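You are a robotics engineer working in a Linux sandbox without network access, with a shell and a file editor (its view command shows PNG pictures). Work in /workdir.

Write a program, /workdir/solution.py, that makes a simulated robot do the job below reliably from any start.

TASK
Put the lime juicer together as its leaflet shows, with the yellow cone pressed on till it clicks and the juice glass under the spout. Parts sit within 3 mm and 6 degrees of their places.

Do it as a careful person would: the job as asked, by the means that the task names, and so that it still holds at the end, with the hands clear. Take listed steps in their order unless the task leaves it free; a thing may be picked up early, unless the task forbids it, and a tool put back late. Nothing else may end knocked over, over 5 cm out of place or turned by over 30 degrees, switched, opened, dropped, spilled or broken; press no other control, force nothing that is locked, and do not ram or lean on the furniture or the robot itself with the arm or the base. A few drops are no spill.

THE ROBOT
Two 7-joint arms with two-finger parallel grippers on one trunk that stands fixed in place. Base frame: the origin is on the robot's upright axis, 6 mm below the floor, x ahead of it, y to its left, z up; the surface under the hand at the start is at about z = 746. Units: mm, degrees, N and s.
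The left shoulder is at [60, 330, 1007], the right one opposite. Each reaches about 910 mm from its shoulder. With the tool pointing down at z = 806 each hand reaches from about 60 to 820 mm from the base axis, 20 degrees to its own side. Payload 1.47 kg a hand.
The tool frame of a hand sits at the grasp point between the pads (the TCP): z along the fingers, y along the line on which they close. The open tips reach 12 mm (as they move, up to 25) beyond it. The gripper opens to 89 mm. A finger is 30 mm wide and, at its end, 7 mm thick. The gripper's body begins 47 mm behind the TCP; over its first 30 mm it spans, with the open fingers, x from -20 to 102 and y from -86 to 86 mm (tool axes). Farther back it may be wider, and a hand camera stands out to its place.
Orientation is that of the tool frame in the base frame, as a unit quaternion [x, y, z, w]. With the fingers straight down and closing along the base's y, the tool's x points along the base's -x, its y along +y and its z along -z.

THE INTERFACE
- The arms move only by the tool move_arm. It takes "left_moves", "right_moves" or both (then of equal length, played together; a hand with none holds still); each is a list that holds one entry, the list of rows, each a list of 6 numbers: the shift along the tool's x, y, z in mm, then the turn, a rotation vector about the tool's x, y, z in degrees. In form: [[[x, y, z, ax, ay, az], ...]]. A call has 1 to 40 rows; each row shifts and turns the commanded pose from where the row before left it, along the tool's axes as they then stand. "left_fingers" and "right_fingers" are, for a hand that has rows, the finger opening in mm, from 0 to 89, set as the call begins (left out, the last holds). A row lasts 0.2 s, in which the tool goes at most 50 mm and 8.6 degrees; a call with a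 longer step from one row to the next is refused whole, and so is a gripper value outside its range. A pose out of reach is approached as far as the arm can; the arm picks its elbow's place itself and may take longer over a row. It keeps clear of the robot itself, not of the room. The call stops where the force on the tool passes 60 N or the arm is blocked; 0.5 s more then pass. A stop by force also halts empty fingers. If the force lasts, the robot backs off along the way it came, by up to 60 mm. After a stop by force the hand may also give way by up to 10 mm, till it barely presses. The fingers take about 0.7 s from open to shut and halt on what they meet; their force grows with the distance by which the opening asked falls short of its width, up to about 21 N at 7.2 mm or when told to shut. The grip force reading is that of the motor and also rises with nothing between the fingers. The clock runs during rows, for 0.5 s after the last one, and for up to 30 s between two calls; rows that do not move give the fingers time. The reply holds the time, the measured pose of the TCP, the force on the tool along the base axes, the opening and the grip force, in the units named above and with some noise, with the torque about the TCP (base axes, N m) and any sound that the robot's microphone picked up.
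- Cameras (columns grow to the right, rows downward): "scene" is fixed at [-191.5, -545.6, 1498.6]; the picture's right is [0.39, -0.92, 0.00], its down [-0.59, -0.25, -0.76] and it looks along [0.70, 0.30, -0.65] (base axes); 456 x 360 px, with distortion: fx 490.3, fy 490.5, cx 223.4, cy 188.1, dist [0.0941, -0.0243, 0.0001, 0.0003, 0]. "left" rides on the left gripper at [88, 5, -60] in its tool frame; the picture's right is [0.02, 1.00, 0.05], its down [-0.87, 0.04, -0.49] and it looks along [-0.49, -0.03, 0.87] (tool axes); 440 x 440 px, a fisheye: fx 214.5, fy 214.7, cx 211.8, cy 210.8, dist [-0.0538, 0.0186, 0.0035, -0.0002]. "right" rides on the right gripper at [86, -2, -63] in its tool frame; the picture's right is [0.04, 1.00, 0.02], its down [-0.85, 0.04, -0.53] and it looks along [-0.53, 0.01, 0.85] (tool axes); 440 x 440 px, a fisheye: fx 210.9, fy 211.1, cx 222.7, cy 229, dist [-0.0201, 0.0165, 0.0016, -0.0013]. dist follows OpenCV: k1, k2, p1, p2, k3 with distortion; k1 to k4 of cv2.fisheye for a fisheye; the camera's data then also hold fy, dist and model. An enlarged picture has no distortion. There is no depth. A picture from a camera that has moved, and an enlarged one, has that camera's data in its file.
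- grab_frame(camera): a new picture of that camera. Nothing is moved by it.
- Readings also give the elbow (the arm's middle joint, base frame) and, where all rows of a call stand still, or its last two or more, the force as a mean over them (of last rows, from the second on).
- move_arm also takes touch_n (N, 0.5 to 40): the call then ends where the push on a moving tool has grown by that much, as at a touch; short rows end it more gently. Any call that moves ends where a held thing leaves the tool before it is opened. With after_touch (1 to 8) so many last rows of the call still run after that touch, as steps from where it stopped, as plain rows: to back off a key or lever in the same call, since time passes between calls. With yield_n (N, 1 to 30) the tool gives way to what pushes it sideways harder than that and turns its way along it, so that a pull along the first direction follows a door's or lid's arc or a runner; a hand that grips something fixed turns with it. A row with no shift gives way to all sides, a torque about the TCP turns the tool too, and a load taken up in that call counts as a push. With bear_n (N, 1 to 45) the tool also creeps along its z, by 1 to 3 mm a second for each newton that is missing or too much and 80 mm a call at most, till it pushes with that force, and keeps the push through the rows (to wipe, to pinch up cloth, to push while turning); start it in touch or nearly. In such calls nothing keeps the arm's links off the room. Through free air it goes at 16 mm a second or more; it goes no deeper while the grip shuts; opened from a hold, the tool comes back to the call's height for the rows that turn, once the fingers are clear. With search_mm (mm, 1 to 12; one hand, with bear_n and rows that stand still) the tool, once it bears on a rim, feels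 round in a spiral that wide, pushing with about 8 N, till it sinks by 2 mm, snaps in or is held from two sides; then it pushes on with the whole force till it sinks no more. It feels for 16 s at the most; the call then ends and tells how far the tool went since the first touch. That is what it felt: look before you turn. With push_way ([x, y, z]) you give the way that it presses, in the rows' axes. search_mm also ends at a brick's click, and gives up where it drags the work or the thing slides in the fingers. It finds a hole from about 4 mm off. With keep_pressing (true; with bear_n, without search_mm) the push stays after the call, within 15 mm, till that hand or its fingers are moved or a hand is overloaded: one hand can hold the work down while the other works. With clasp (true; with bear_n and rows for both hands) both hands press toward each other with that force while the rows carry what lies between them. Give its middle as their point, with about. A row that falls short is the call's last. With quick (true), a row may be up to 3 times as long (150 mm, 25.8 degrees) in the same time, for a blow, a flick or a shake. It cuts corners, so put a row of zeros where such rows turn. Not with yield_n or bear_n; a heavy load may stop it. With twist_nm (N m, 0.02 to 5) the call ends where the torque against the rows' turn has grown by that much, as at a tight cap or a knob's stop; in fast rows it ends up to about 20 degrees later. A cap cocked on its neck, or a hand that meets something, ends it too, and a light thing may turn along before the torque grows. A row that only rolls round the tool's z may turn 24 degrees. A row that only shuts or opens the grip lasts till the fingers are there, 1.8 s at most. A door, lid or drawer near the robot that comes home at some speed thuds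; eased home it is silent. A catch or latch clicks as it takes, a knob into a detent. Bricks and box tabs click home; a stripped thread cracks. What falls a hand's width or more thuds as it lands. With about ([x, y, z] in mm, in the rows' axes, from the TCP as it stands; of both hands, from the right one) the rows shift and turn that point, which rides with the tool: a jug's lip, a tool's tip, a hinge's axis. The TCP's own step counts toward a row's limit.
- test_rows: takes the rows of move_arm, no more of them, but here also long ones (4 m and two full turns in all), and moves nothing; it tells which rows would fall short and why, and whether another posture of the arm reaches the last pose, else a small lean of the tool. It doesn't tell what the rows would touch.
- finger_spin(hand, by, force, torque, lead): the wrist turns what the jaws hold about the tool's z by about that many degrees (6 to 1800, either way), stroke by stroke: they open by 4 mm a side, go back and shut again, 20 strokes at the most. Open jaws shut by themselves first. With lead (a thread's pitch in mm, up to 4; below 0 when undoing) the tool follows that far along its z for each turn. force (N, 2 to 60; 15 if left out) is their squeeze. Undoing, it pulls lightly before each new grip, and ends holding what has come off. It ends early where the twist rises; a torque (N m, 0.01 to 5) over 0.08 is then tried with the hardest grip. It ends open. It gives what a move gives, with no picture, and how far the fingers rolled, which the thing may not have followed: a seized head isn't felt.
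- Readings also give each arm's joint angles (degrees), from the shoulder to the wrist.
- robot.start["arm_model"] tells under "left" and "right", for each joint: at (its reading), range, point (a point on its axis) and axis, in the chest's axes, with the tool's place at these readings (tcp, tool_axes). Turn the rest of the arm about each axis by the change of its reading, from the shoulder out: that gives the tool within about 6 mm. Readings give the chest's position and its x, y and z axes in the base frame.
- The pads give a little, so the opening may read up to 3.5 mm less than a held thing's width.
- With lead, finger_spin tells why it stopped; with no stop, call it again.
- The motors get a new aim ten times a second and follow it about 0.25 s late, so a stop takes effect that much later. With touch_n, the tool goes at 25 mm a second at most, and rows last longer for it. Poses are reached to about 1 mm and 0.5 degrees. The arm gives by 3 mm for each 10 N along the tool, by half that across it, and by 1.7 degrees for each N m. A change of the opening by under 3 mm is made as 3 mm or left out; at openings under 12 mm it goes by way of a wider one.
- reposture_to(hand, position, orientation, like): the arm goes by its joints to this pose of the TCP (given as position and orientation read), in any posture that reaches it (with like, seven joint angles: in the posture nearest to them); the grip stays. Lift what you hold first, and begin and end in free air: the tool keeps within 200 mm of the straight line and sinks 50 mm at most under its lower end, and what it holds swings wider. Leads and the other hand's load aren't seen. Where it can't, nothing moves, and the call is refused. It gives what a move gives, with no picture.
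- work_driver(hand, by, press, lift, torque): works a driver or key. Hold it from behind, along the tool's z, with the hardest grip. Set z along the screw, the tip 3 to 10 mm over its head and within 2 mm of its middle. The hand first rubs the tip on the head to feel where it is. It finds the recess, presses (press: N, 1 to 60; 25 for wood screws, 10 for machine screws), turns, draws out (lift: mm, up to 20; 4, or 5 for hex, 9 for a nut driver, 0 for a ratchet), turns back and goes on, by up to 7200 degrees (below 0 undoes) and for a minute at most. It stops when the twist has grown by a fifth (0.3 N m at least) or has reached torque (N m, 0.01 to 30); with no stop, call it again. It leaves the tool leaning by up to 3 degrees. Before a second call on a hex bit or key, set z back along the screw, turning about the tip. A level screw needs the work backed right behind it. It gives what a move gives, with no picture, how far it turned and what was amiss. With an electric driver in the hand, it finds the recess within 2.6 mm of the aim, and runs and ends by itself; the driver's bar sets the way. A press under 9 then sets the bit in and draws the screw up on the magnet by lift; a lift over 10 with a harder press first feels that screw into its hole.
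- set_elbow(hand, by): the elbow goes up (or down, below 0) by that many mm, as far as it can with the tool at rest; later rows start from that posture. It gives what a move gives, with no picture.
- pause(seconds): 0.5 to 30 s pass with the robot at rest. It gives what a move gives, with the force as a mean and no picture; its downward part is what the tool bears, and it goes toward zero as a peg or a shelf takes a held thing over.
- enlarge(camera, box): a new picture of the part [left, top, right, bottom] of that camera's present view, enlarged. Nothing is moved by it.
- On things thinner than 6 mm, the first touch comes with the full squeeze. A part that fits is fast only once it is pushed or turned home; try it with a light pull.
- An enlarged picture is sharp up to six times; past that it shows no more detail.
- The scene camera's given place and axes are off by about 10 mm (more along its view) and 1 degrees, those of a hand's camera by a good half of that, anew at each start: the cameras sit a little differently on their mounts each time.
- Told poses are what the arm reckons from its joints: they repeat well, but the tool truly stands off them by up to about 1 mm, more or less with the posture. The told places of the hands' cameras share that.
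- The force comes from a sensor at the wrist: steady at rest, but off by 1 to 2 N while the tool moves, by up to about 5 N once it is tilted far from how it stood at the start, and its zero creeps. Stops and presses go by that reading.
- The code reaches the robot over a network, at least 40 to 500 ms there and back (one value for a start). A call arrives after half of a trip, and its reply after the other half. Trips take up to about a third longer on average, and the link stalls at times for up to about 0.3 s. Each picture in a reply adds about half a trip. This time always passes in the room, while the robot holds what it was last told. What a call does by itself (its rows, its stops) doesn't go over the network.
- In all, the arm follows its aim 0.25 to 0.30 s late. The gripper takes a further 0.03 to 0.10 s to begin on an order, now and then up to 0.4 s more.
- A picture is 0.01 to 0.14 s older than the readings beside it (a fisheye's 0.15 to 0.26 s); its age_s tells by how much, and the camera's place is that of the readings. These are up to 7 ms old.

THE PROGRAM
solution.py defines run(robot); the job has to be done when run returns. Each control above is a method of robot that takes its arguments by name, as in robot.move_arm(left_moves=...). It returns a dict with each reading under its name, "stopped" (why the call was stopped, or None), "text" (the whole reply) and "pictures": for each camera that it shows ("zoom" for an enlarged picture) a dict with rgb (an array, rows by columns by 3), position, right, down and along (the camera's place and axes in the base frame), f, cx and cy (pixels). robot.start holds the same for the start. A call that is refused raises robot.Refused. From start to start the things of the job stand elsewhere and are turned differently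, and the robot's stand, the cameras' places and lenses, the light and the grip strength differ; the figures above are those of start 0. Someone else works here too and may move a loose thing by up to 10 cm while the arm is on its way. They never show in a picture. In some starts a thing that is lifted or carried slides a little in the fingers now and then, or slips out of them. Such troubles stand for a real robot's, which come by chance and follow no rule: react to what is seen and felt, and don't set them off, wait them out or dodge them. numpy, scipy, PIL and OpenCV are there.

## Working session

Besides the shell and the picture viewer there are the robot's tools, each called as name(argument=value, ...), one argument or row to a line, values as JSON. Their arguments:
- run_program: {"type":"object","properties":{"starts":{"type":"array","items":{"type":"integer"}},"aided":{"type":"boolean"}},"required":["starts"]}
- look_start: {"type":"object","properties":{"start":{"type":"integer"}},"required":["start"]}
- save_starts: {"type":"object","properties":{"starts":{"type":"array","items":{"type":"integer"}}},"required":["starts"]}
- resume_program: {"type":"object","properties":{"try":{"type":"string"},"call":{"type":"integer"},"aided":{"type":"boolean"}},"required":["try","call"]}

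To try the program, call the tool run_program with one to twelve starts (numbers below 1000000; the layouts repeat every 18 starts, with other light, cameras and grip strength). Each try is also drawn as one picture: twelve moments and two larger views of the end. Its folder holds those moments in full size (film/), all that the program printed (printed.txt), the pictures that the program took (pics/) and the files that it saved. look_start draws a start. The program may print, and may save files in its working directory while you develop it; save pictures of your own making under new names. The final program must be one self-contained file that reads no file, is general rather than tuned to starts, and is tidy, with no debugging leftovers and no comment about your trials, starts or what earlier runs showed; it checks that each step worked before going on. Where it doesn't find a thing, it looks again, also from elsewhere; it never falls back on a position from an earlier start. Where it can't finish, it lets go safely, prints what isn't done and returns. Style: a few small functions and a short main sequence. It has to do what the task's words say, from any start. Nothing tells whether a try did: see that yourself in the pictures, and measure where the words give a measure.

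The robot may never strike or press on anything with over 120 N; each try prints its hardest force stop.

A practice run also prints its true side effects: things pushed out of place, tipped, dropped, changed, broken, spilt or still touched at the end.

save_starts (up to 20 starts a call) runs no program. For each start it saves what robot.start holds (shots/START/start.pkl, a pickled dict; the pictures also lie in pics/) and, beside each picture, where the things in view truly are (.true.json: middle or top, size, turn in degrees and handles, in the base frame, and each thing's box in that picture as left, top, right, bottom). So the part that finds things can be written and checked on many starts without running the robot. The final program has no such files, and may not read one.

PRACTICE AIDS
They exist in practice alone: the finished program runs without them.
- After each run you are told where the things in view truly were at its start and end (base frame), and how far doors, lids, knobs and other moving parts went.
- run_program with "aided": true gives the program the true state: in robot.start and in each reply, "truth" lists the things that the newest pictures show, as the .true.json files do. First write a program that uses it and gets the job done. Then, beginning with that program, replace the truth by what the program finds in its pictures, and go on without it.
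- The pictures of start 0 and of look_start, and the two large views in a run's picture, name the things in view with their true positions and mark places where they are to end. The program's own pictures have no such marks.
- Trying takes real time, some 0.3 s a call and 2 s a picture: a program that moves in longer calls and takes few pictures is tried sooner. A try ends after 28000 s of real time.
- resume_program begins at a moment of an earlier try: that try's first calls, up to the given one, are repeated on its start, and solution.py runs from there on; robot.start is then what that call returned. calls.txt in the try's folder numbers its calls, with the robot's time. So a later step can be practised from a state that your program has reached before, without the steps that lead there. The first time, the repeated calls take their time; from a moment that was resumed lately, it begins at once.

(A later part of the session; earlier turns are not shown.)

run_program(
  starts=[18,19,20,21,22,23,31,34],
  aided=true,
)

```text
start 18: the program ran to its end; ended at 418 s after 229 calls; force stops 0; side effects: none; picture: runs/023_start18/film.png
truly, at the start (base frame, mm): juicer base middle [443.0, -185.0, 816.0], turned -114.0 degrees; drip cup middle [315.0, -228.0, 764.0], turned -173.0 degrees; drip grid middle [514.0, -455.0, 763.0], turned 159.0 degrees; juice glass middle [360.0, -431.0, 791.0], turned 39.0 degrees; drive spindle middle [408.0, -41.0, 779.0], turned -15.0 degrees; juice bowl middle [567.0, -49.0, 776.0], turned -72.0 degrees; pulp sieve middle [499.0, -357.0, 771.0], turned 85.0 degrees; large cone middle [290.0, -365.0, 781.0], turned 35.0 degrees; dust cover middle [436.0, 64.0, 792.0], turned 47.0 degrees; small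 cone middle [641.0, 47.0, 775.0], turned 26.0 degrees; draining board middle [463.0, -170.0, 751.0], turned -106.0 degrees; water beaker middle [346.0, -529.0, 777.0], turned -135.0 degrees; pudding sample middle [257.0, -578.0, 767.0], turned -105.0 degrees; cream pot middle [417.0, -628.0, 765.0], turned -128.0 degrees; tasting spoon middle [480.0, -628.0, 752.0], turned -157.0 degrees
truly, at the end (base frame, mm): juicer base middle [443.0, -185.0, 816.0], turned -114.0 degrees; drip cup middle [391.0, -161.0, 770.0], turned 178.0 degrees; drip grid middle [390.0, -160.0, 773.0], turned -115.0 degrees; juice glass middle [392.0, -162.0, 814.0], turned 151.0 degrees; juice bowl middle [465.0, -195.0, 889.0], turned -115.0 degrees; pulp sieve middle [479.0, -202.0, 909.0], turned 106.0 degrees; large cone middle [479.0, -203.0, 930.0], turned 56.0 degrees; dust cover middle [478.0, -201.0, 952.0], turned 19.0 degrees; small cone middle [479.0, -202.0, 922.0], turned 7.0 degrees; water beaker middle [346.0, -529.0, 777.0], turned -135.0 degrees; pudding sample middle [257.0, -578.0, 767.0], turned -105.0 degrees; cream pot middle [417.0, -628.0, 765.0], turned -128.0 degrees; tasting spoon middle [480.0, -628.0, 752.0], turned -157.0 degrees; draining board middle [463.0, -170.0, 751.0], turned -106.0 degrees; napkin middle [638.0, 268.0, 765.0], its own corners [[658.0, 333.0, 747.0], [543.0, 266.0, 750.0], [592.0, 149.0, 747.0], [742.0, 324.0, 748.0]], 29% lying open; tasting tray leaflet middle [750.0, -456.0, 875.0], turned -105.0 degrees
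Setback: the juicer base is not where it was.
The juicer is together.

start 19: the program ran to its end; ended at 698 s after 276 calls; force stops 0; side effects: none; picture: runs/023_start19/film.png
truly, at the start (base frame, mm): juicer base middle [588.0, 15.0, 817.0], turned -98.0 degrees; drip cup middle [471.0, -147.0, 766.0], turned -88.0 degrees; drip grid middle [709.0, -248.0, 765.0], turned -90.0 degrees; juice glass middle [584.0, -264.0, 792.0], turned 139.0 degrees; drive spindle middle [489.0, 86.0, 781.0], turned 95.0 degrees; juice bowl middle [641.0, 151.0, 778.0], turned -38.0 degrees; pulp sieve middle [681.0, -139.0, 773.0], turned -20.0 degrees; large cone middle [663.0, 262.0, 783.0], turned 143.0 degrees; dust cover middle [492.0, 197.0, 793.0], turned 149.0 degrees; small cone middle [496.0, -223.0, 777.0], turned 68.0 degrees; pudding sample middle [510.0, -388.0, 768.0], turned -92.0 degrees; draining board middle [585.0, -13.0, 753.0], turned -85.0 degrees
truly, at the end (base frame, mm): juicer base middle [588.0, 16.0, 817.0], turned -97.0 degrees; drip cup middle [533.0, 23.0, 772.0], turned -73.0 degrees; drip grid middle [532.0, 24.0, 775.0], turned -97.0 degrees; juice glass middle [532.0, 23.0, 815.0], turned 167.0 degrees; drive spindle middle [626.0, 11.0, 886.0], turned 83.0 degrees; juice bowl middle [610.0, 14.0, 889.0], turned -96.0 degrees; pulp sieve middle [626.0, 13.0, 909.0], turned -21.0 degrees; large cone middle [663.0, 262.0, 783.0], turned 143.0 degrees; dust cover middle [492.0, 196.0, 793.0], turned 149.0 degrees; small cone middle [495.0, -223.0, 777.0], turned 68.0 degrees; pudding sample middle [510.0, -388.0, 768.0], turned -92.0 degrees; water beaker middle [583.0, -411.0, 777.0], turned -98.0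 degrees; cream pot middle [681.0, -423.0, 766.0], turned -66.0 degrees; draining board middle [584.0, -13.0, 753.0], turned -85.0 degrees; napkin middle [606.0, 497.0, 768.0], its own corners [[604.0, 566.0, 749.0], [517.0, 465.0, 752.0], [600.0, 369.0, 749.0], [687.0, 583.0, 751.0]], 29% lying open; tasting spoon middle [783.0, -417.0, 754.0], turned -129.0 degrees
Setback: the fingers missed the drip cup.
Setback: the juice bowl is not where it was.
Setback: the juice bowl is not in sight.
Setback: the juice bowl is not in sight.
CRASH

start 20: the program ran to its end; ended at 447 s after 228 calls; force stops 0; side effects: none; picture: runs/023_start20/film.png
truly, at the start (base frame, mm): juicer base middle [508.0, -41.0, 805.0], turned -59.0 degrees; drip cup middle [430.0, -171.0, 754.0], turned -80.0 degrees; drip grid middle [669.0, -249.0, 753.0], turned 90.0 degrees; juice glass middle [557.0, -290.0, 780.0], turned 173.0 degrees; drive spindle middle [420.0, 59.0, 769.0], turned 101.0 degrees; juice bowl middle [555.0, 138.0, 766.0], turned -125.0 degrees; pulp sieve middle [617.0, -144.0, 761.0], turned -73.0 degrees; large cone middle [463.0, -278.0, 770.0], turned -99.0 degrees; dust cover middle [409.0, 182.0, 781.0], turned -79.0 degrees; small cone middle [581.0, 267.0, 765.0], turned -128.0 degrees; water beaker middle [474.0, -403.0, 767.0], turned -77.0 degrees; cream pot middle [549.0, -398.0, 755.0], turned -50.0 degrees; draining board middle [525.0, -28.0, 742.0], turned -79.0 degrees; tasting spoon middle [680.0, -379.0, 743.0], turned -96.0 degrees; pudding sample middle [419.0, -501.0, 757.0], turned -50.0 degrees; tasting tray leaflet middle [841.0, -200.0, 866.0], turned -83.0 degrees
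truly, at the end (base frame, mm): juicer base middle [508.0, -41.0, 805.0], turned -59.0 degrees; drip cup middle [460.0, -68.0, 760.0], turned -91.0 degrees; drip grid middle [460.0, -69.0, 762.0], turned 124.0 degrees; juice glass middle [460.0, -69.0, 803.0], turned -127.0 degrees; juice bowl middle [527.0, -29.0, 876.0], turned -59.0 degrees; pulp sieve middle [540.0, -20.0, 895.0], turned -55.0 degrees; large cone middle [541.0, -21.0, 915.0], turned -69.0 degrees; dust cover middle [540.0, -21.0, 936.0], turned -90.0 degrees; small cone middle [540.0, -22.0, 907.0], turned -158.0 degrees; water beaker middle [474.0, -403.0, 767.0], turned -77.0 degrees; napkin middle [470.0, 432.0, 756.0], its own corners [[465.0, 501.0, 737.0], [383.0, 395.0, 740.0], [471.0, 305.0, 737.0], [546.0, 522.0, 739.0]], 29% lying open; pudding sample middle [419.0, -501.0, 757.0], turned -50.0 degrees; cream pot middle [549.0, -398.0, 755.0], turned -50.0 degrees
The juicer is together.

start 21: the program ran to its end; ended at 352 s after 192 calls; force stops 0; side effects: none; picture: runs/023_start21/film.png
truly, at the start (base frame, mm): juicer base middle [548.0, -352.0, 811.0], turned -138.0 degrees; drip cup middle [388.0, -354.0, 759.0], turned 24.0 degrees; drip grid middle [435.0, -611.0, 758.0], turned 37.0 degrees; juice glass middle [380.0, -519.0, 785.0], turned -123.0 degrees; drive spindle middle [550.0, -221.0, 774.0], turned -128.0 degrees; juice bowl middle [702.0, -313.0, 771.0], turned -82.0 degrees; pulp sieve middle [522.0, -504.0, 766.0], turned -81.0 degrees; large cone middle [339.0, -444.0, 776.0], turned -39.0 degrees; dust cover middle [627.0, -121.0, 786.0], turned -97.0 degrees; small cone middle [801.0, -209.0, 770.0], turned -164.0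 degrees; pudding sample middle [235.0, -573.0, 761.0], turned -119.0 degrees; water beaker middle [248.0, -666.0, 771.0], turned -150.0 degrees; cream pot middle [385.0, -692.0, 759.0], turned -77.0 degrees; draining board middle [545.0, -359.0, 747.0], turned -131.0 degrees
truly, at the end (base frame, mm): juicer base middle [548.0, -352.0, 811.0], turned -138.0 degrees; drip cup middle [511.0, -310.0, 765.0], turned 78.0 degrees; drip grid middle [511.0, -309.0, 768.0], turned 45.0 degrees; juice glass middle [511.0, -311.0, 809.0], turned -89.0 degrees; juice bowl middle [564.0, -369.0, 883.0], turned -136.0 degrees; pulp sieve middle [575.0, -381.0, 902.0], turned -67.0 degrees; large cone middle [575.0, -381.0, 923.0], turned -25.0 degrees; dust cover middle [574.0, -380.0, 944.0], turned -123.0 degrees; small cone middle [575.0, -381.0, 914.0], turned -180.0 degrees; draining board middle [545.0, -359.0, 747.0], turned -131.0 degrees; pudding sample middle [235.0, -573.0, 761.0], turned -119.0 degrees; cream pot middle [385.0, -692.0, 759.0], turned -77.0 degrees; water beaker middle [248.0, -666.0, 771.0], turned -150.0 degrees
The juicer is together.

start 22: the program ran to its end; ended at 439 s after 222 calls; force stops 0; side effects: none; picture: runs/023_start22/film.png
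truly, at the start (base frame, mm): juicer base middle [510.0, -17.0, 818.0], turned -71.0 degrees; drip cup middle [387.0, -134.0, 765.0], turned -66.0 degrees; drip grid middle [634.0, -261.0, 764.0], turned 118.0 degrees; juice glass middle [531.0, -242.0, 792.0], turned -137.0 degrees; drive spindle middle [425.0, 102.0, 781.0], turned 89.0 degrees; juice bowl middle [576.0, 140.0, 777.0], turned -59.0 degrees; pulp sieve middle [609.0, -166.0, 772.0], turned -50.0 degrees; large cone middle [418.0, -210.0, 782.0], turned -150.0 degrees; dust cover middle [429.0, 218.0, 793.0], turned -16.0 degrees; small cone middle [618.0, 256.0, 777.0], turned 32.0 degrees; draining board middle [517.0, -3.0, 752.0], turned -88.0 degrees
truly, at the end (base frame, mm): juicer base middle [510.0, -17.0, 818.0], turned -71.0 degrees; drip cup middle [457.0, -36.0, 771.0], turned -99.0 degrees; drip grid middle [456.0, -36.0, 774.0], turned 109.0 degrees; juice glass middle [458.0, -35.0, 815.0], turned -90.0 degrees; juice bowl middle [532.0, -8.0, 891.0], turned -71.0 degrees; pulp sieve middle [547.0, -3.0, 910.0], turned -32.0 degrees; large cone middle [547.0, -3.0, 931.0], turned -132.0 degrees; dust cover middle [547.0, -3.0, 953.0], turned -29.0 degrees; small cone middle [548.0, -3.0, 923.0], turned 9.0 degrees; pudding sample middle [394.0, -423.0, 767.0], turned -131.0 degrees; water beaker middle [492.0, -371.0, 776.0], turned -104.0 degrees; cream pot middle [575.0, -360.0, 765.0], turned -47.0 degrees; napkin middle [575.0, 483.0, 767.0], its own corners [[577.0, 552.0, 748.0], [484.0, 456.0, 751.0], [562.0, 356.0, 748.0], [661.0, 564.0, 750.0]], 29% lying open; tasting spoon middle [638.0, -424.0, 753.0], turned -116.0 degrees; lid middle [-13.0, -531.0, 1016.0],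 turned -81.0 degrees; sugar jar middle [-13.0, -531.0, 964.0], turned -81.0 degrees
The juicer is together.

start 23: the program ran to its end; ended at 523 s after 271 calls; force stops 0; side effects: none; picture: runs/023_start23/film.png
truly, at the start (base frame, mm): juicer base middle [535.0, 35.0, 802.0], turned -79.0 degrees; drip cup middle [427.0, -78.0, 749.0], turned 76.0 degrees; drip grid middle [686.0, -215.0, 748.0], turned -1.0 degrees; juice glass middle [555.0, -189.0, 776.0], turned 152.0 degrees; drive spindle middle [444.0, 159.0, 765.0], turned 96.0 degrees; juice bowl middle [617.0, 187.0, 761.0], turned 169.0 degrees; pulp sieve middle [651.0, -70.0, 756.0], turned 104.0 degrees; large cone middle [464.0, -160.0, 766.0], turned -27.0 degrees; dust cover middle [438.0, 271.0, 777.0], turned -143.0 degrees; small cone middle [610.0, 353.0, 761.0], turned 158.0 degrees; pudding sample middle [453.0, -393.0, 752.0], turned -39.0 degrees; water beaker middle [541.0, -373.0, 762.0], turned -81.0 degrees; cream pot middle [608.0, -307.0, 750.0], turned -96.0 degrees; draining board middle [544.0, 59.0, 736.0], turned -84.0 degrees; tasting spoon middle [695.0, -341.0, 737.0], turned -50.0 degrees
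truly, at the end (base frame, mm): juicer base middle [535.0, 35.0, 802.0], turned -79.0 degrees; drip cup middle [477.0, 25.0, 755.0], turned 72.0 degrees; drip grid middle [476.0, 26.0, 758.0], turned 102.0 degrees; juice glass middle [477.0, 25.0, 800.0], turned 153.0 degrees; juice bowl middle [559.0, 39.0, 876.0], turned -78.0 degrees; pulp sieve middle [574.0, 43.0, 896.0], turned 104.0 degrees; large cone middle [574.0, 43.0, 917.0], turned -11.0 degrees; dust cover middle [574.0, 44.0, 939.0], turned -173.0 degrees; small cone middle [573.0, 43.0, 909.0], turned 124.0 degrees; pudding sample middle [453.0, -393.0, 752.0], turned -39.0 degrees; water beaker middle [541.0, -373.0, 762.0], turned -81.0 degrees; napkin middle [461.0, 538.0, 751.0], its own corners [[450.0, 606.0, 732.0], [378.0, 494.0, 735.0], [474.0, 411.0, 732.0], [529.0, 635.0, 734.0]], 29% lying open; cream pot middle [608.0, -307.0, 750.0], turned -96.0 degrees
Setback: the juice glass is not where it should be.
The juicer is together.

start 31: the program ran to its end; ended at 418 s after 149 calls; force stops 0; side effects: none; picture: runs/023_start31/film.png
truly, at the start (base frame, mm): juicer base middle [549.0, -143.0, 805.0], turned -90.0 degrees; drip cup middle [416.0, -214.0, 753.0], turned -84.0 degrees; drip grid middle [585.0, -445.0, 752.0], turned 118.0 degrees; juice glass middle [480.0, -372.0, 780.0], turned -175.0 degrees; drive spindle middle [464.0, -16.0, 768.0], turned 83.0 degrees; juice bowl middle [637.0, 7.0, 765.0], turned 129.0 degrees; pulp sieve middle [597.0, -294.0, 760.0], turned 73.0 degrees; large cone middle [382.0, -304.0, 770.0], turned -53.0 degrees; dust cover middle [486.0, 83.0, 781.0], turned 105.0 degrees; small cone middle [668.0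, 121.0, 765.0], turned 134.0 degrees; cream pot middle [449.0, -486.0, 755.0], turned -103.0 degrees; water beaker middle [384.0, -561.0, 768.0], turned -108.0 degrees; draining board middle [530.0, -137.0, 741.0], turned -101.0 degrees; pudding sample middle [281.0, -552.0, 757.0], turned -121.0 degrees; tasting spoon middle [518.0, -603.0, 742.0], turned -149.0 degrees
truly, at the end (base frame, mm): juicer base middle [553.0, -128.0, 805.0], turned -102.0 degrees; drip cup middle [497.0, -116.0, 759.0], turned -137.0 degrees; drip grid middle [585.0, -445.0, 752.0], turned 118.0 degrees; juice glass middle [480.0, -372.0, 780.0], turned -175.0 degrees; drive spindle middle [464.0, -16.0, 768.0], turned 83.0 degrees; juice bowl middle [637.0, 7.0, 765.0], turned 129.0 degrees; pulp sieve middle [597.0, -294.0, 760.0], turned 73.0 degrees; large cone middle [382.0, -304.0, 770.0], turned -53.0 degrees; dust cover middle [486.0, 83.0, 781.0], turned 105.0 degrees; small cone middle [668.0, 121.0, 765.0], turned 134.0 degrees; draining board middle [530.0, -137.0, 741.0], turned -101.0 degrees; cream pot middle [449.0, -486.0, 755.0], turned -103.0 degrees; water beaker middle [384.0, -561.0, 768.0], turned -108.0 degrees; tasting tray leaflet middle [778.0, -398.0, 865.0], turned -103.0 degrees; pudding sample middle [281.0, -552.0, 757.0], turned -121.0 degrees; tasting spoon middle [518.0, -603.0, 742.0], turned -149.0 degrees
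Setback: stopped in row 7 (left hand): the held thing left the tool; the commanded pose is now the measured on
Setback: stopped in row 4 (left hand): the held thing left the tool; the commanded pose is now the measured on
Setback: the drip cup is not where it should be.
Setback: the fingers missed the drip grid.
CRASH

start 34: the program ran to its end; ended at 485 s after 222 calls; force stops 0; side effects: none; picture: runs/023_start34/film.png
truly, at the start (base frame, mm): juicer base middle [545.0, -135.0, 807.0], turned -108.0 degrees; drip cup middle [431.0, -241.0, 756.0], turned -2.0 degrees; drip grid middle [606.0, -420.0, 755.0], turned 177.0 degrees; juice glass middle [478.0, -363.0, 782.0], turned -19.0 degrees; drive spindle middle [496.0, -7.0, 771.0], turned -14.0 degrees; juice bowl middle [654.0, 8.0, 767.0], turned 73.0 degrees; pulp sieve middle [612.0, -307.0, 763.0], turned -87.0 degrees; large cone middle [399.0, -309.0, 772.0], turned 166.0 degrees; dust cover middle [506.0, 115.0, 783.0], turned 41.0 degrees; small cone middle [724.0, 100.0, 767.0], turned -129.0 degrees; draining board middle [560.0, -128.0, 743.0], turned -101.0 degrees; pudding sample middle [341.0, -455.0, 757.0], turned -146.0 degrees; water beaker middle [437.0, -474.0, 766.0], turned -88.0 degrees; cream pot middle [488.0, -550.0, 755.0], turned -110.0 degrees
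truly, at the end (base frame, mm): juicer base middle [545.0, -135.0, 807.0], turned -108.0 degrees; drip cup middle [492.0, -119.0, 762.0], turned 51.0 degrees; drip grid middle [492.0, -119.0, 764.0], turned -108.0 degrees; juice glass middle [493.0, -118.0, 805.0], turned 14.0 degrees; juice bowl middle [568.0, -142.0, 878.0], turned -108.0 degrees; pulp sieve middle [581.0, -147.0, 897.0], turned -73.0 degrees; large cone middle [582.0, -146.0, 917.0], turned 180.0 degrees; dust cover middle [581.0, -146.0, 938.0], turned 14.0 degrees; small cone middle [582.0, -147.0, 909.0], turned -166.0 degrees; water beaker middle [437.0, -474.0, 766.0], turned -88.0 degrees; pudding sample middle [341.0, -455.0, 757.0], turned -146.0 degrees; cream pot middle [488.0, -550.0, 755.0], turned -110.0 degrees; napkin middle [620.0, 350.0, 758.0], its own corners [[630.0, 418.0, 739.0], [527.0, 333.0, 742.0], [593.0, 225.0, 739.0], [715.0, 420.0, 741.0]], 29% lying open; tasting spoon middle [573.0, -573.0, 744.0], turned -142.0 degrees
The juicer is together.
```

```bash
cd /workdir; cat dev/lg.sh; dev/lg.sh 023 170
```

```text
#!/bin/bash
# short summary of runs: lg.sh 014
for d in /workdir/runs/$1_start*; do echo "== $d"; grep -E "PRINT|EVENT|MOVED|RESULT|END|Error|SLID|UNSEAT|RELAY|HUNT" $d/log.txt | cut -c1-${2:-210}; done
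== /workdir/runs/023_start18
[56 127s] PRINT Setback: the juicer base is not where it was.
[144 275s] SLID juice bowl v41 slid/firm/used [0.61, 0.54, 0.61] change [-1.   0.   1.7  0.4  0.4 -0.4] [ 477.3 -203.4  935.4] h156.4 t0.6 ERR [-0.6 -0.2 -1.9] yaw 0.4 tr
[176 330s] SLID yellow cone v49 slid/firm/used [0.72, 0.64, 0.72] change [-1.1 -0.8  3.1  0.7 -0.  -0. ] [ 477.6 -200.6  934.3] h-34.2 t0.9 ERR [-1.1 -0.8 -2.5] yaw 0.0 t
[178 335s] EVENT ['heard: snap', 'touch']
[193 360s] SLID orange cone v53 slid/firm/used [0.72, 0.64, 0.72] change [ 0.6  0.1  1.3 -0.5 -3.   0. ] [ 478.  -201.8  959.4] h5.4 t3.1 ERR [-0.  -0.7 -1. ] yaw 0.0 tru
[226 418s] PRINT The juicer is together.
[229 418s] RESULT OK cup 0.9 grid 1.7/-1 spindle 1.3/0 glass 1.6 bowl 0.9/-1 sieve 1.3 cone 1.6 cone 2.3 cover 0.9
[229 418s] END cpu 48 views 63 low elbow 1137.1
== /workdir/runs/023_start19
[52 125s] PRINT Setback: the fingers missed the drip cup.
[82 209s] HUNT drip cup v25 0.95 [481.6 -73.8 757.9] h0.0 t0.0 ERR [ 0.6  0.2 -0.4] yaw 0.0 truetilt 0
[187 393s] UNSEATED pulp sieve [-0.1 -4.6  0. ] t0.3
[192 401s] UNSEATED pulp sieve [ 0.2 -4.6 -0. ] t0.2
[201 418s] PRINT Setback: the juice bowl is not where it was.
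[230 488s] HUNT juice bowl v65 0.35 [721.7 -23.9 840.6] h124.7 t49.5 ERR [111.3 -35.4 -35.8] yaw -49.3 truetilt 0
[230 488s] HUNT juice bowl v61 0.35 [624.9  18.1 934.5] h-173.7 t176.2 ERR [ 0.   4.4 26.1] yaw 12.3 truetilt 0
[238 528s] HUNT juice bowl v69 0.42 [716.8  -2.5 852.3] h131.7 t54.3 ERR [107.4 -13.9 -25.4] yaw -42.3 truetilt 0
[238 528s] PRINT Setback: the juice bowl is not in sight.
[264 622s] HUNT juice bowl v81 0.35 [702.5 -54.7 851. ] h136.2 t35.8 ERR [ 88.7 -68.3 -22.2] yaw -37.8 truetilt 0
[264 622s] HUNT juice bowl v77 0.37 [ 481.9 -279.1  793.7] h109.2 t48.0 ERR [-157.7 -291.7  -82.3] yaw -64.8 truetilt 0
[273 667s] HUNT juice bowl v85 0.24 [ 525.4 -384.9  747.9] h148.5 t0.0 ERR [ -99.8 -397.3 -121.6] yaw -25.5 truetilt 0
[273 667s] PRINT Setback: the juice bowl is not in sight.
[273 667s] PRINT CRASH
    if _S['set']>=_MAXSET: _S['set']=-99; raise RuntimeError('dev stop')
RuntimeError: dev stop
[276 667s] RESULT BAD 3 cup 1.3 grid 1.3/0 spindle 0.5/0 glass 0.2 bowl 1.4/1 sieve 1.8 cone 304.3 cone 292.4 cover 276.9
[276 667s] END cpu 1244 views 89 low elbow 1182.9
== /workdir/runs/023_start20
[58 135s] SLID drip cup v19 slid/firm/used [0.85, 0.65, 0.85] change [-0.5 -0.6  0.9  0.8 -6.4 -0. ] [462.7 -67.8 768.8] h0.7 t6.5 ERR [-0.1 -0.2 -0.6] yaw 0.0 truetilt 6
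[173 345s] EVENT ['heard: snap', 'touch']
[225 446s] PRINT The juicer is together.
[228 446s] RESULT OK cup 1.8 grid 1.2/3 spindle 0.6/0 glass 0.8 bowl 0.6/0 sieve 1.6 cone 0.7 cone 1.0 cover 0.9
[228 446s] END cpu 44 views 59 low elbow 1140.9
== /workdir/runs/023_start21
[141 265s] EVENT ['heard: snap', 'touch']
[173 323s] SLID dust cover v47 slid/firm/used [0.51, 0.44, 0.51] change [ 7.2 -0.1  4.3 -0.  -6.1  0. ] [ 574.7 -381.2  963.6] h-67.8 t5.9 ERR [ 3.  -1.8 -4.4] yaw 0.0 tr
[189 352s] PRINT The juicer is together.
[192 352s] RESULT OK cup 1.0 grid 1.3/3 spindle 1.7/0 glass 1.5 bowl 1.1/2 sieve 1.6 cone 1.6 cone 1.4 cover 0.8
[192 352s] END cpu 41 views 53 low elbow 1111.9
== /workdir/runs/023_start22
[167 336s] EVENT ['heard: snap', 'touch']
[219 438s] PRINT The juicer is together.
[222 438s] RESULT OK cup 1.5 grid 0.8/0 spindle 2.0/0 glass 2.7 bowl 1.4/0 sieve 1.7 cone 1.8 cone 1.6 cover 1.4
[222 438s] END cpu 44 views 57 low elbow 1210.8
== /workdir/runs/023_start23
[91 185s] SLID drive spindle v27 slid/firm/used [0.38, 0.09, 0.38] change [ 5.6 -0.7 12.6 -0.4 -4.2 -0.4] [574.4  43.9 853.2] h11.5 t4.5 ERR [3.9 1.2 9.7] yaw -0.5 trueti
[95 189s] SLID drive spindle v28 slid/firm/used [0.65, 0.37, 0.65] change [ 1.7  0.4  4.2 -0.8  4.1 -2.1] [578.3  43.2 862.7] h13.5 t4.4 ERR [5.  1.5 7.2] yaw 1.5 truetil
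[99 194s] SLID drive spindle v29 slid/firm/used [0.65, 0.56, 0.64] change [-5.5  0.4  5.6  0.3  7.7 -1. ] [574.1  43.3 862.6] h11.8 t7.7 ERR [1.  0.9 1.9] yaw 0.8 truetil
[107 202s] SLID drive spindle v31 slid/firm/used [0.75, 0.65, 0.76] change [-2.5  0.5  2.6  0.3  1.  -0.7] [570.   42.5 863.6] h12.0 t0.7 ERR [-1.3  0.2  0.2] yaw 1.0 tru
[117 219s] PRINT Setback: the juice glass is not where it should be.
[148 301s] HUNT juice glass v42 0.72 [ 557.2 -102.8  741. ] h0.0 t0.0 ERR [-0.8  0.2  0. ] yaw 0.0 truetilt 0
[218 431s] EVENT ['heard: snap', 'touch']
[268 523s] PRINT The juicer is together.
[271 523s] RESULT OK cup 1.4 grid 2.8/1 spindle 1.2/0 glass 1.4 bowl 0.7/1 sieve 0.6 cone 0.9 cone 0.7 cover 1.5
[271 523s] END cpu 68 views 75 low elbow 1165.0
== /workdir/runs/023_start31
[51 130s] EVENT ['stopped in row 7 (left hand): the held thing left the tool; the commanded pose is now the measured one']
[51 130s] PRINT Setback: stopped in row 7 (left hand): the held thing left the tool; the commanded pose is now the measured one.
[80 216s] HUNT drip cup v25 0.96 [ 414.2 -223.8  746.3] h0.0 t0.0 ERR [0.2 0.2 1. ] yaw 0.0 truetilt 0
[90 237s] EVENT ['stopped in row 4 (left hand): the held thing left the tool; the commanded pose is now the measured one']
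[94 248s] PRINT Setback: stopped in row 4 (left hand): the held thing left the tool; the commanded pose is now the measured one.
[108 279s] PRINT Setback: the drip cup is not where it should be.
[128 326s] HUNT drip grid v40 0.49 [ 490.7 -164.2  791.9] h5.0 t121.3 ERR [-94.3 286.6  36.4] yaw -23.0 truetilt 0
[137 372s] HUNT drip grid v44 0.55 [ 491.5 -143.3  770.6] h-0.3 t171.6 ERR [-92.6 302.1  11.9] yaw -28.3 truetilt 0
[137 372s] PLAN RELAY drip grid left cost 85.2 | psi 32 lean 52 str 451 | psi -113 lean 45 str 426 crowd [4.5 0. ]
[141 407s] UNSEATED drip grid [ 2.7 -0.5 14.6] t169.6
[144 413s] TRUTH MOVED juicer base [549.0, -143.0, 805.0] [553.0, -128.0, 805.0] yaw -90.0 -102.0 tilt 0
[144 413s] TRUTH MOVED drip cup [492.0, -143.0, 759.0] [496.0, -116.0, 762.0] yaw -142.0 -136.0 tilt 7
[146 417s] PRINT Setback: the fingers missed the drip grid.
[146 417s] PRINT CRASH
    if _S['set']>=_MAXSET: _S['set']=-99; raise RuntimeError('dev stop')
RuntimeError: dev stop
[149 417s] RESULT BAD 8 cup 0.4 grid 340.4/40 spindle 204.1/5 glass 257.4 bowl 177.6/-129 sieve 209.1 cone 304.6 cone 305.8 cover 289.5
[149 417s] END cpu 336 views 49 low elbow 1170.1
== /workdir/runs/023_start34
[171 384s] EVENT ['heard: snap', 'touch']
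[219 483s] PRINT The juicer is together.
[222 483s] RESULT OK cup 1.3 grid 1.6/0 spindle 1.4/-3 glass 1.3 bowl 1.4/0 sieve 0.5 cone 1.1 cone 1.4 cover 0.9
[222 483s] END cpu 50 views 59 low elbow 1138.0
```

```bash
cd /workdir && grep -v '   mv' runs/023_start19/log.txt | awk -F'[][ ]' '$2>=156 && $2<=213' | cut -c1-190; echo; grep -v '   mv' runs/023_start31/log.txt | awk -F'[][ ]' '$2>=44 && $2<=146' | cut -c1-190; echo;  grep -v '   mv' runs/023_start18/log.txt | awk -F'[][ ]' '$2>=44 && $2<=57' | cut -c1-190 | tail -5
```

```text
[158 336s]  spot juice bowl v47 score 0.92 [650.6 162.9 757.9] h-128.2 t0.0 ERR [ 1.2  0.9 -0.6] yaw -0.2 truetilt 0
[163 349s]  spot juicer base v48 score 0.52 [625.8   9.6 757.9] h172.4 t0.0 ERR [-0.2 -0.   0.2] yaw 0.4 truetilt 0
[165 351s]  in_hand juice bowl v49 slid/firm/used [0.68, 0.68, 0.68] change [ 0.5 -0.6 -0.  -0.  -0.3  0.2] [626.4   9.7 937.1] h172.8 t0.6 ERR [ 0.  -0.4 -0.4] yaw -0.2 truetilt 0
[167 358s]  lowered juice bowl tries 1 [1.1 0.  0. ]
[170 361s]  spot juice bowl v50 score 0.83 [624.9   8.9 869.6] h172.6 t0.1 ERR [ 0.7 -0.2  0. ] yaw -0.4 truetilt 0
[170 361s]  seated juice bowl [ 1.5  1.3 -0. ] t0.1
[170 361s] PLAN pulp sieve right cost -0.1 | psi -17 lean 0 str 554 | psi -34 lean 0 str 578 crowd [0. 0.]
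[175 373s]  spot pulp sieve v51 score 0.90 [ 680.5 -139.3  757.9] h4.7 t0.0 ERR [ 0.5  0.7 -0.4] yaw 0.0 truetilt 0
[180 383s]  spot juice bowl v52 score 0.73 [625.1   8.8 869.6] h-155.9 t0.1 ERR [ 0.9 -0.3  0. ] yaw 31.1 truetilt 0
[182 385s]  in_hand pulp sieve v53 slid/firm/used [0.85, 0.84, 0.84] change [ 0.3 -0.9  0.2 -0.3  0.  -0. ] [625.4   9.7 935.8] h2.6 t0.4 ERR [ 0.4  0.8 -0.5] yaw 0.0 truetilt 0
[184 390s]  lowered pulp sieve tries 1 [ 0.4 -0.6  0.1]
[187 393s]  spot pulp sieve v54 score 0.85 [626.   13.7 894.1] h2.6 t0.3 ERR [ 1.1  0.7 -0.2] yaw 0.0 truetilt 0
[187 393s] UNSEATED pulp sieve [-0.1 -4.6  0. ] t0.3
[187 393s] PLAN pulp sieve left cost -0.2 | psi 27 lean 0 str 573 | psi 28 lean 0 str 574 crowd [0. 0.]
[192 401s]  spot pulp sieve v55 score 0.82 [625.8  13.7 894.1] h2.6 t0.2 ERR [ 0.8  0.7 -0.2] yaw 0.0 truetilt 0
[192 401s] UNSEATED pulp sieve [ 0.2 -4.6 -0. ] t0.2
[197 409s]  spot juice bowl v56 score 0.79 [626.7  12.5 869.6] h149.4 t0.1 ERR [1.5 0.1 0. ] yaw -24.6 truetilt 0
[201 418s] PRINT Setback: the juice bowl is not where it was.
[211 432s]  search juice bowl  v57.. 0.30 cpu 3 [626.5  12.6 869.6] h174.1 t0.1 ERR [1.3 0.2 0.1] yaw 0.1 truetilt 0
[211 432s]  search juice glass  v57.. 0.46 cpu 0 [532.3  22.1 781.3] h172.7 t0.0 ERR [ 0.3 -0.9  0.2] yaw 0.0 truetilt 0
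[211 432s] INSPECT juice glass v57 0.46 [532.3  22.1 781.3] h172.7 t0.0 ERR [ 0.3 -0.9  0.2] yaw 0.0 truetilt 0
[211 432s]  seated juice glass [-0.2  0.5  0. ] t0.0
[211 432s]  search juice bowl  v57.. 0.30 cpu 1 [626.3  12.3 869.6] h174.2 t0.0 ERR [ 1.2 -0.1  0.1] yaw 0.2 truetilt 0
[211 432s] INSPECT juice bowl v57 0.30 [626.3  12.3 869.6] h174.2 t0.0 ERR [ 1.2 -0.1  0.1] yaw 0.2 truetilt 0

[44 94s]  search pulp sieve  v12.. 0.71 cpu 3 [ 598.2 -294.8  746.3] h-10.7 t0.0 ERR [ 1.2 -0.8  1. ] yaw 0.0 truetilt 0
[44 94s]  search juice bowl  v12.. 0.57 cpu 6 [625.6  -4.6 746.3] h-6.2 t0.0 ERR [ 0.5 -1.9  0.8] yaw -45.2 truetilt 0
[44 94s]  search orange cone  v12.. 0.81 cpu 1 [ 381.9 -305.5  746.3] h-10.7 t0.0 ERR [-0.1 -1.5  0.8] yaw 0.0 truetilt 0
[44 94s]  search yellow cone  v12.. 0.69 cpu 2 [668.  119.1 746.3] h-10.7 t0.0 ERR [ 0.  -1.9  0.4] yaw 0.0 truetilt 0
[44 94s]  search drip cup  v12.. 0.86 cpu 1 [ 417.5 -216.1  746.3] h-10.7 t0.0 ERR [ 1.5 -2.1  1. ] yaw 0.0 truetilt 0
[44 94s]  search dust cover  v12.. 0.73 cpu 5 [486.1  82.6 746.3] h-10.7 t0.0 ERR [ 0.1 -0.4  0.6] yaw 0.0 truetilt 0
[44 94s]  search drive spindle  v12.. 0.64 cpu 1 [464.6 -14.9 739.5] h-10.7 t0.0 ERR [0.6 1.1 1.4] yaw -3.7 truetilt 0
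[44 94s]  search drip grid  v12.. 0.37 cpu 2 [ 587.3 -447.4  746.3] h40.3 t0.0 ERR [ 2.3 -2.4  1.1] yaw 12.3 truetilt 0
[44 94s]  search juice glass  v12.. 0.46 cpu 2 [ 480.5 -373.9  746.3] h-10.7 t0.0 ERR [ 0.5 -1.9  0.4] yaw 0.0 truetilt 0
[44 94s] PLAN drip cup left cost 2.3 | psi -114 lean 14 str 554 | psi -122 lean 14 str 534 crowd [0. 0.]
[47 123s]  spot drip cup v16 score 0.94 [ 415.5 -214.6  746.3] h-10.7 t0.0 ERR [-0.5 -0.6  1. ] yaw 0.0 truetilt 0
[51 130s] EVENT ['stopped in row 7 (left hand): the held thing left the tool; the commanded pose is now the measured one']
[51 130s] PRINT Setback: stopped in row 7 (left hand): the held thing left the tool; the commanded pose is now the measured one.
[61 147s]  search juicer base  v17.. 0.90 cpu 4 [ 588.1 -144.   746.3] h-179.9 t0.0 ERR [ 0.5 -1.   0.9] yaw 0.1 truetilt 0
[61 147s]  search drip cup  v17.. 0.48 cpu 0 [ 492.4 -143.2  752.1] h-179.9 t0.0 ERR [78.4 80.8  6.8] yaw 0.0 truetilt 0
[61 147s] INSPECT drip cup v17 0.48 [ 492.4 -143.2  752.1] h-179.9 t0.0 ERR [78.4 80.8  6.8] yaw 0.0 truetilt 0
[71 177s]  search pulp sieve  v21.. 0.71 cpu 3 [ 598.3 -295.   746.3] h-10.8 t0.0 ERR [ 1.3 -1.   1. ] yaw 0.0 truetilt 0
[71 177s]  search juice bowl  v21.. 0.58 cpu 6 [625.8  -4.6 746.3] h40.2 t0.0 ERR [ 0.8 -1.9  0.8] yaw 1.2 truetilt 0
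[71 177s]  search orange cone  v21.. 0.82 cpu 1 [ 381.9 -305.6  746.3] h-10.8 t0.0 ERR [-0.1 -1.6  0.8] yaw 0.0 truetilt 0
[71 177s]  search yellow cone  v21.. 0.71 cpu 2 [668.2 119.3 746.3] h-10.8 t0.0 ERR [ 0.2 -1.7  0.4] yaw 0.0 truetilt 0
[71 177s]  search drip cup  v21.. 0.86 cpu 1 [ 415.4 -226.1  746.3] h-10.8 t0.0 ERR [ 1.4 -2.1  1. ] yaw 0.0 truetilt 0
[71 177s]  search dust cover  v21.. 0.74 cpu 5 [486.3  82.2 746.3] h-10.8 t0.0 ERR [ 0.3 -0.8  0.6] yaw 0.0 truetilt 0
[71 177s]  search drive spindle  v21.. 0.64 cpu 1 [464.8 -15.3 739.5] h-10.8 t0.0 ERR [0.8 0.7 1.4] yaw -3.8 truetilt 0
[71 177s]  search drip grid  v21.. 0.35 cpu 2 [ 587.5 -447.5  746.3] h43.2 t0.0 ERR [ 2.5 -2.5  1.1] yaw 15.2 truetilt 0
[71 177s]  search juice glass  v21.. 0.46 cpu 2 [ 480.7 -373.9  746.3] h-10.8 t0.0 ERR [ 0.7 -1.9  0.4] yaw 0.0 truetilt 0
[80 216s]  search drip cup  v25.. 0.96 cpu 1 [ 414.2 -223.8  746.3] h0.0 t0.0 ERR [0.2 0.2 1. ] yaw 0.0 truetilt 0
[80 216s] HUNT drip cup v25 0.96 [ 414.2 -223.8  746.3] h0.0 t0.0 ERR [0.2 0.2 1. ] yaw 0.0 truetilt 0
[80 216s] PLAN drip cup left cost 2.3 | psi -112 lean 14 str 560 | psi -122 lean 14 str 534 crowd [0. 0.]
[84 225s]  spot drip cup v29 score 0.96 [ 413.6 -224.4  746.3] h0.0 t0.0 ERR [-0.4 -0.4  1. ] yaw 0.0 truetilt 0
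[89 235s]  spot juicer base v30 score 0.67 [ 588.4 -143.8  746.3] h179.7 t0.0 ERR [ 0.8 -0.8  0.9] yaw -0.3 truetilt 0
[90 237s] EVENT ['stopped in row 4 (left hand): the held thing left the tool; the commanded pose is now the measured one']
[94 248s] PRINT Setback: stopped in row 4 (left hand): the held thing left the tool; the commanded pose is now the measured one.
[104 266s]  search juicer base  v31.. 0.91 cpu 4 [ 588.2 -144.1  746.3] h-179.9 t0.0 ERR [ 0.6 -1.1  0.9] yaw 0.1 truetilt 0
[104 266s] PLAN drip cup left cost 2.3 | psi -102 lean 14 str 570 | psi -122 lean 14 str 534 crowd [0. 0.]
[108 279s]  spot drip cup v35 score 0.03 [ 420.7 -217.   745.3] h-0.2 t0.4 ERR [-71.4 -74.1  -6. ] yaw 0.0 truetilt 0
[108 279s] PRINT Setback: the drip cup is not where it should be.
[118 296s]  search juicer base  v36.. 0.91 cpu 3 [ 588.2 -144.2  746.3] h-179.9 t0.0 ERR [ 0.7 -1.2  0.9] yaw 0.1 truetilt 0
[118 296s]  search drip cup  v36.. 0.89 cpu 0 [ 492.9 -143.5  752.1] h-179.9 t0.0 ERR [ 0.9 -0.5  0.8] yaw 0.0 truetilt 0
[118 296s] INSPECT drip cup v36 0.89 [ 492.9 -143.5  752.1] h-179.9 t0.0 ERR [ 0.9 -0.5  0.8] yaw 0.0 truetilt 0
[118 296s]  seated drip cup [-0.6 -0.5 -0.7] t0.3
[128 326s]  search pulp sieve  v40.. 0.71 cpu 3 [ 598.4 -295.1  746.3] h-10.8 t0.0 ERR [ 1.4 -1.1  1. ] yaw 0.0 truetilt 0
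[128 326s]  search juice bowl  v40.. 0.57 cpu 5 [625.8  -4.8 746.3] h40.2 t0.0 ERR [ 0.7 -2.1  0.8] yaw 1.2 truetilt 0
[128 326s]  search orange cone  v40.. 0.82 cpu 1 [ 382.  -305.8  746.3] h-10.8 t0.0 ERR [ 0.  -1.8  0.8] yaw 0.0 truetilt 0
[128 326s]  search yellow cone  v40.. 0.72 cpu 2 [668.  119.  746.3] h-10.8 t0.0 ERR [-0.  -2.   0.4] yaw 0.0 truetilt 0
[128 326s]  search dust cover  v40.. 0.74 cpu 5 [486.2  82.2 746.3] h-10.8 t0.0 ERR [ 0.2 -0.8  0.6] yaw 0.0 truetilt 0
[128 326s]  search drive spindle  v40.. 0.64 cpu 1 [464.7 -15.3 739.5] h-10.8 t0.0 ERR [0.7 0.7 1.4] yaw -3.8 truetilt 0
[128 326s]  search drip grid  v40.. 0.36 cpu 2 [ 587.5 -447.8  746.3] h41.7 t0.0 ERR [ 2.5 -2.8  1.1] yaw 13.7 truetilt 0
[128 326s]  search juice glass  v40.. 0.46 cpu 2 [ 480.7 -373.9  746.3] h-10.8 t0.0 ERR [ 0.7 -1.9  0.4] yaw 0.0 truetilt 0
[128 326s]  search drip grid  v40.. 0.36 cpu 3 [ 587.5 -447.8  746.3] h41.7 t0.0 ERR [ 2.5 -2.8  1.1] yaw 13.7 truetilt 0
[128 326s]  search drip grid fallen v40.. 0.49 cpu 215 [ 490.7 -164.2  791.9] h5.0 t121.3 ERR [-94.3 286.6  36.4] yaw -23.0 truetilt 0
[128 326s] HUNT drip grid v40 0.49 [ 490.7 -164.2  791.9] h5.0 t121.3 ERR [-94.3 286.6  36.4] yaw -23.0 truetilt 0
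[137 372s]  search drip grid  v44.. 0.25 cpu 1 [ 492.2 -142.7  759.1] h-81.0 t0.0 ERR [-92.8 302.3  13.9] yaw 71.0 truetilt 0
[137 372s]  search drip grid fallen v44.. 0.55 cpu 24 [ 491.5 -143.3  770.6] h-0.3 t171.6 ERR [-92.6 302.1  11.9] yaw -28.3 truetilt 0
[137 372s] HUNT drip grid v44 0.55 [ 491.5 -143.3  770.6] h-0.3 t171.6 ERR [-92.6 302.1  11.9] yaw -28.3 truetilt 0
[137 372s] PLAN RELAY drip grid left cost 85.2 | psi 32 lean 52 str 451 | psi -113 lean 45 str 426 crowd [4.5 0. ]
[141 407s]  spot drip grid v48 score 0.54 [ 490.1 -143.1  770.7] h-0.4 t169.6 ERR [-93.8 302.5  12. ] yaw -28.4 truetilt 0
[141 407s] UNSEATED drip grid [ 2.7 -0.5 14.6] t169.6
[144 413s] TRUTH MOVED juicer base [549.0, -143.0, 805.0] [553.0, -128.0, 805.0] yaw -90.0 -102.0 tilt 0
[144 413s] TRUTH MOVED drip cup [492.0, -143.0, 759.0] [496.0, -116.0, 762.0] yaw -142.0 -136.0 tilt 7
[146 417s] PRINT Setback: the fingers missed the drip grid.
[146 417s] PRINT CRASH
[146 417s] Traceback (most recent call last):

[44 83s]  search juice glass  v12.. 0.39 cpu 2 [ 360.2 -429.4  756. ] h-16.1 t0.0 ERR [ 0.2  1.6 -0.6] yaw 0.0 truetilt 0
[44 83s] PLAN drip cup left cost 2.7 | psi -120 lean 14 str 509 | psi -138 lean 14 str 472 crowd [0. 0.]
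[47 109s]  spot drip cup v16 score 0.91 [ 312.4 -228.   755.9] h-16.1 t0.0 ERR [-2.6 -0.  -0.3] yaw 0.0 truetilt 0
[52 118s]  spot juicer base v17 score 0.59 [ 475.6 -199.6  755.9] h155.8 t0.0 ERR [-2.9  1.2 -0. ] yaw -0.2 truetilt 0
[56 127s] PRINT Setback: the juicer base is not where it was.
```

```bash
cd /workdir && awk -F'[][ ]' '$2>=181 && $2<=187' runs/023_start19/log.txt | cut -c1-150; echo; grep -h CAL runs/023_start*/log.txt | cut -c1-150; echo; for s in 18 20 21 22 23 34; do grep -h 'glass' runs/023_start$s/log.txt | grep -E 'spot|seated|SEAT|lowered' | tail -n +2| cut -c1-110 | sed "s/^/$s /"; done
```

```text
[181 385s]    mv r 4 [617.8, -48.5, 980.3] F [0.5, 0.5, -0.2] o 4.4 j [24, 31, 4, 71, -2, 77, 35] e [238, -245, 1229]
[182 385s]  in_hand pulp sieve v53 slid/firm/used [0.85, 0.84, 0.84] change [ 0.3 -0.9  0.2 -0.3  0.  -0. ] [625.4   9.7 935.8] h2.6 t0.4 ERR [ 0.4  0
[183 386s]    mv r 4 [618.3, -49.2, 963.8] F [0.1, 0.5, -0.1] o 4.4 j [23, 31, 4, 74, -2, 73, 35] e [238, -247, 1230]
[184 390s]    mv r 14 [618.3, -49.2, 937.9] F [0.3, 0.2, 1.0] o 4.4 j [23, 31, 4, 78, -2, 69, 35] e [241, -245, 1228]
[184 390s]  lowered pulp sieve tries 1 [ 0.4 -0.6  0.1]
[185 391s]    mv r 3 [618.2, -49.1, 937.7] F [0.4, 0.2, 0.1] o 18.0 j [23, 31, 4, 78, -2, 69, 35] e [241, -245, 1228]
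[186 393s]    mv r 5 [617.6, -49.6, 977.4] F [0.5, 0.3, 0.1] o 18.0 j [23, 31, 4, 73, -2, 75, 35] e [238, -246, 1231]
[187 393s]  spot pulp sieve v54 score 0.85 [626.   13.7 894.1] h2.6 t0.3 ERR [ 1.1  0.7 -0.2] yaw 0.0 truetilt 0
[187 393s] UNSEATED pulp sieve [-0.1 -4.6  0. ] t0.3
[187 393s] PLAN pulp sieve left cost -0.2 | psi 27 lean 0 str 573 | psi 28 lean 0 str 574 crowd [0. 0.]

[15 31s] CAL right [5.2, 5.0, -3.5, -0.2, 0.1, -0.3] size 0.9976 min 0.90 [ 478.1 -201.5  756.1] h155.6 t0.0 ERR [-0.4 -0.8  0.1] yaw -0.4 truetilt 0
[31 57s] CAL left [-5.6, 3.1, 5.9, -0.2, 0.5, -0.1] size 0.9993 min 0.86 [ 478.8 -201.3  757. ] h155.7 t0.0 ERR [ 0.3 -0.5  1.1] yaw -0.3 truetilt 0
[15 32s] CAL left [6.7, -0.5, -4.8, 0.0, 0.5, -0.2] size 0.9826 min 0.87 [626.6  10.  758.3] h172.7 t0.0 ERR [0.7 0.4 0.4] yaw 0.7 truetilt 0
[31 59s] CAL right [-4.9, 4.0, -11.4, -0.5, -0.2, -0.0] size 0.9889 min 0.88 [626.5   9.5 757.5] h172.4 t0.0 ERR [ 0.4 -0.2 -0.1] yaw 0.4 truetilt 0
[15 32s] CAL right [1.4, -1.8, -3.7, -0.4, -0.0, -0.6] size 0.9751 min 0.80 [540.7 -21.6 746.3] h-149.4 t0.0 ERR [ 0.2 -0.1 -0. ] yaw -0.4 truetilt 0
[31 62s] CAL left [0.9, -3.0, 6.9, 0.2, 0.0, -0.5] size 0.9750 min 0.87 [540.8 -20.8 746.1] h-149.3 t0.0 ERR [ 0.3  0.6 -0.2] yaw -0.3 truetilt 0
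[15 32s] CAL right [-3.3, 0.4, 8.6, -0.5, 0.2, 0.3] size 0.9865 min 0.84 [ 573.9 -380.5  751. ] h132.5 t0.0 ERR [ 0.3  0.  -0.6] yaw 0.5 truetilt 0
[15 30s] CAL right [5.2, -3.9, -16.7, -0.2, -0.6, 0.5] size 0.9996 min 0.88 [547.3  -3.3 757.5] h-160.9 t0.0 ERR [ 0.5  1.  -0.3] yaw 0.1 truetilt 0
[31 58s] CAL left [-3.6, 8.5, -0.9, -0.1, 0.3, -0.1] size 1.0017 min 0.90 [547.1  -4.4 757.7] h-160.9 t0.0 ERR [ 0.3 -0.1 -0. ] yaw 0.1 truetilt 0
[15 32s] CAL left [-4.1, -5.3, -5.9, 0.9, 0.3, 0.1] size 1.0121 min 0.87 [573.3  42.4 741.4] h-168.9 t0.0 ERR [-0.3 -0.1  0.3] yaw 0.1 truetilt 0
[31 58s] CAL right [-0.1, -0.6, -14.6, -0.3, 0.0, 0.8] size 1.0190 min 0.89 [573.7  42.3 740.3] h-169.5 t0.0 ERR [-0.2 -0.3 -0.4] yaw -0.5 truetilt 0
[15 36s] CAL right [-1.3, 4.3, 0.6, 0.1, 0.4, -0.7] size 0.9886 min 0.84 [ 588.  -143.9  746.6] h-179.9 t0.0 ERR [ 0.6 -0.9  1. ] yaw 0.1 truetilt 0
[31 64s] CAL left [-4.9, -1.4, -17.9, 0.2, 0.0, -0.1] size 0.9942 min 0.83 [ 588.  -143.8  746. ] h179.6 t0.0 ERR [ 0.3 -0.8  0.8] yaw -0.4 truetilt 0
[21 54s] CAL right [2.7, 2.5, -5.7, -0.7, -0.4, 0.2] size 0.9740 min 0.89 [ 580.9 -145.8  748. ] h162.0 t0.0 ERR [-0.2  0.9 -0.4] yaw -0.0 truetilt 0
[37 87s] CAL left [-6.0, -2.2, 0.4, -0.1, -0.3, -0.4] size 0.9760 min 0.88 [ 581.8 -146.7  748.5] h161.8 t0.0 ERR [0.7 0.  0.2] yaw -0.2 truetilt 0

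18 [130 253s]  lowered juice glass tries 1 [ 0.8 -0.1 -0.6]
18 [133 256s]  spot juice glass v38 score 0.39 [ 391.  -161.8  779.6] h95.7 t0.2 ERR [-1.   0.1  0. ] yaw 0.0 tru
18 [133 256s]  seated juice glass [-0.8 -0.2 -0. ] t0.2
18 [225 412s]  seated juice glass [-2.5 -0.2  0. ] t0.0
20 [113 231s]  lowered juice glass tries 1 [ 0.4 -0.7 -0. ]
20 [116 235s]  spot juice glass v33 score 0.49 [459.9 -69.  769.4] h70.5 t0.1 ERR [-0.1  0.   0. ] yaw 0.0 trueti
20 [116 235s]  seated juice glass [-0.1 -0.  -0. ] t0.1
20 [179 356s]  spot juice glass v46 score 0.42 [459.5 -70.1 769.4] h70.5 t0.1 ERR [-0.6 -1.  -0. ] yaw 0.0 trueti
20 [179 356s]  seated juice glass [ 0.8  0.7 -0. ] t0.1
20 [179 356s]  seated juice glass [ 0.8  0.7 -0. ] t0.1
20 [224 440s]  seated juice glass [ 3.1  1.8 -0. ] t0.0
21 [87 176s]  lowered juice glass tries 1 [ 1.  -0.8  0. ]
21 [90 179s]  spot juice glass v27 score 0.35 [ 510.8 -310.9  774.4] h-7.6 t0.1 ERR [-0.3  0.1 -0.6] yaw 0.0 true
21 [90 179s]  seated juice glass [-1.  -0.1  0. ] t0.1
21 [146 273s]  spot juice glass v40 score 0.33 [ 510.1 -310.7  774.4] h-7.6 t0.1 ERR [-1.   0.3 -0.6] yaw 0.0 tru
21 [146 273s]  seated juice glass [-0.5  0.3 -0. ] t0.1
21 [146 273s]  seated juice glass [-0.5  0.3 -0. ] t0.1
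21 [188 346s]  seated juice glass [-4.7  0.9  0. ] t0.0
22 [107 224s]  lowered juice glass tries 1 [ 0.8  0.4 -0.1]
22 [110 228s]  spot juice glass v31 score 0.50 [456.5 -34.3 781.1] h48.9 t0.1 ERR [-1.4  0.8  0.6] yaw 0.0 trueti
22 [110 228s]  seated juice glass [-0.6 -0.8 -0. ] t0.1
22 [173 346s]  spot juice glass v44 score 0.44 [457.1 -34.4 781.1] h48.9 t0.2 ERR [-0.9  0.7  0.6] yaw 0.0 trueti
22 [173 346s]  seated juice glass [-1.2 -0.5 -0. ] t0.2
22 [173 346s]  seated juice glass [-1.2 -0.5 -0. ] t0.2
22 [218 432s]  seated juice glass [-1.9 -0.7  0. ] t0.0
23 [152 311s]  spot juice glass v46 score 0.60 [ 558.4 -102.8  741. ] h0.0 t0.0 ERR [0.4 0.2 0. ] yaw 0.0 truetil
23 [161 327s]  lowered juice glass tries 1 [ 0.9 -0.1 -0.2]
23 [164 330s]  spot juice glass v49 score 0.37 [477.2  24.7 765.1] h0.9 t0.4 ERR [ 0.5 -0.3  0.1] yaw 0.0 truetil
23 [164 330s]  seated juice glass [-0.3 -0.1 -0. ] t0.4
23 [223 439s]  spot juice glass v62 score 0.36 [477.3  24.8 765.1] h0.9 t0.4 ERR [ 0.6 -0.2  0.1] yaw 0.0 truetil
23 [223 439s]  seated juice glass [-0.5 -0.2 -0. ] t0.4
23 [223 439s]  seated juice glass [-0.5 -0.2 -0. ] t0.4
23 [267 517s]  seated juice glass [-0.9 -0.6  0. ] t0.0
34 [111 259s]  lowered juice glass tries 1 [ 0.7  0.3 -0.1]
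34 [114 263s]  spot juice glass v33 score 0.45 [ 493.  -116.6  771. ] h21.9 t0.2 ERR [-0.1  1.3 -0.4] yaw 0.0 tru
34 [114 263s]  seated juice glass [-1.2 -1.  -0. ] t0.2
34 [176 393s]  spot juice glass v46 score 0.43 [ 492.6 -116.6  771. ] h21.9 t0.2 ERR [-0.5  1.3 -0.4] yaw 0.0 tru
34 [176 393s]  seated juice glass [-0.7 -0.9 -0. ] t0.2
34 [176 393s]  seated juice glass [-0.7 -0.9 -0. ] t0.2
34 [218 477s]  seated juice glass [-2.  -0.4  0. ] t0.0
```

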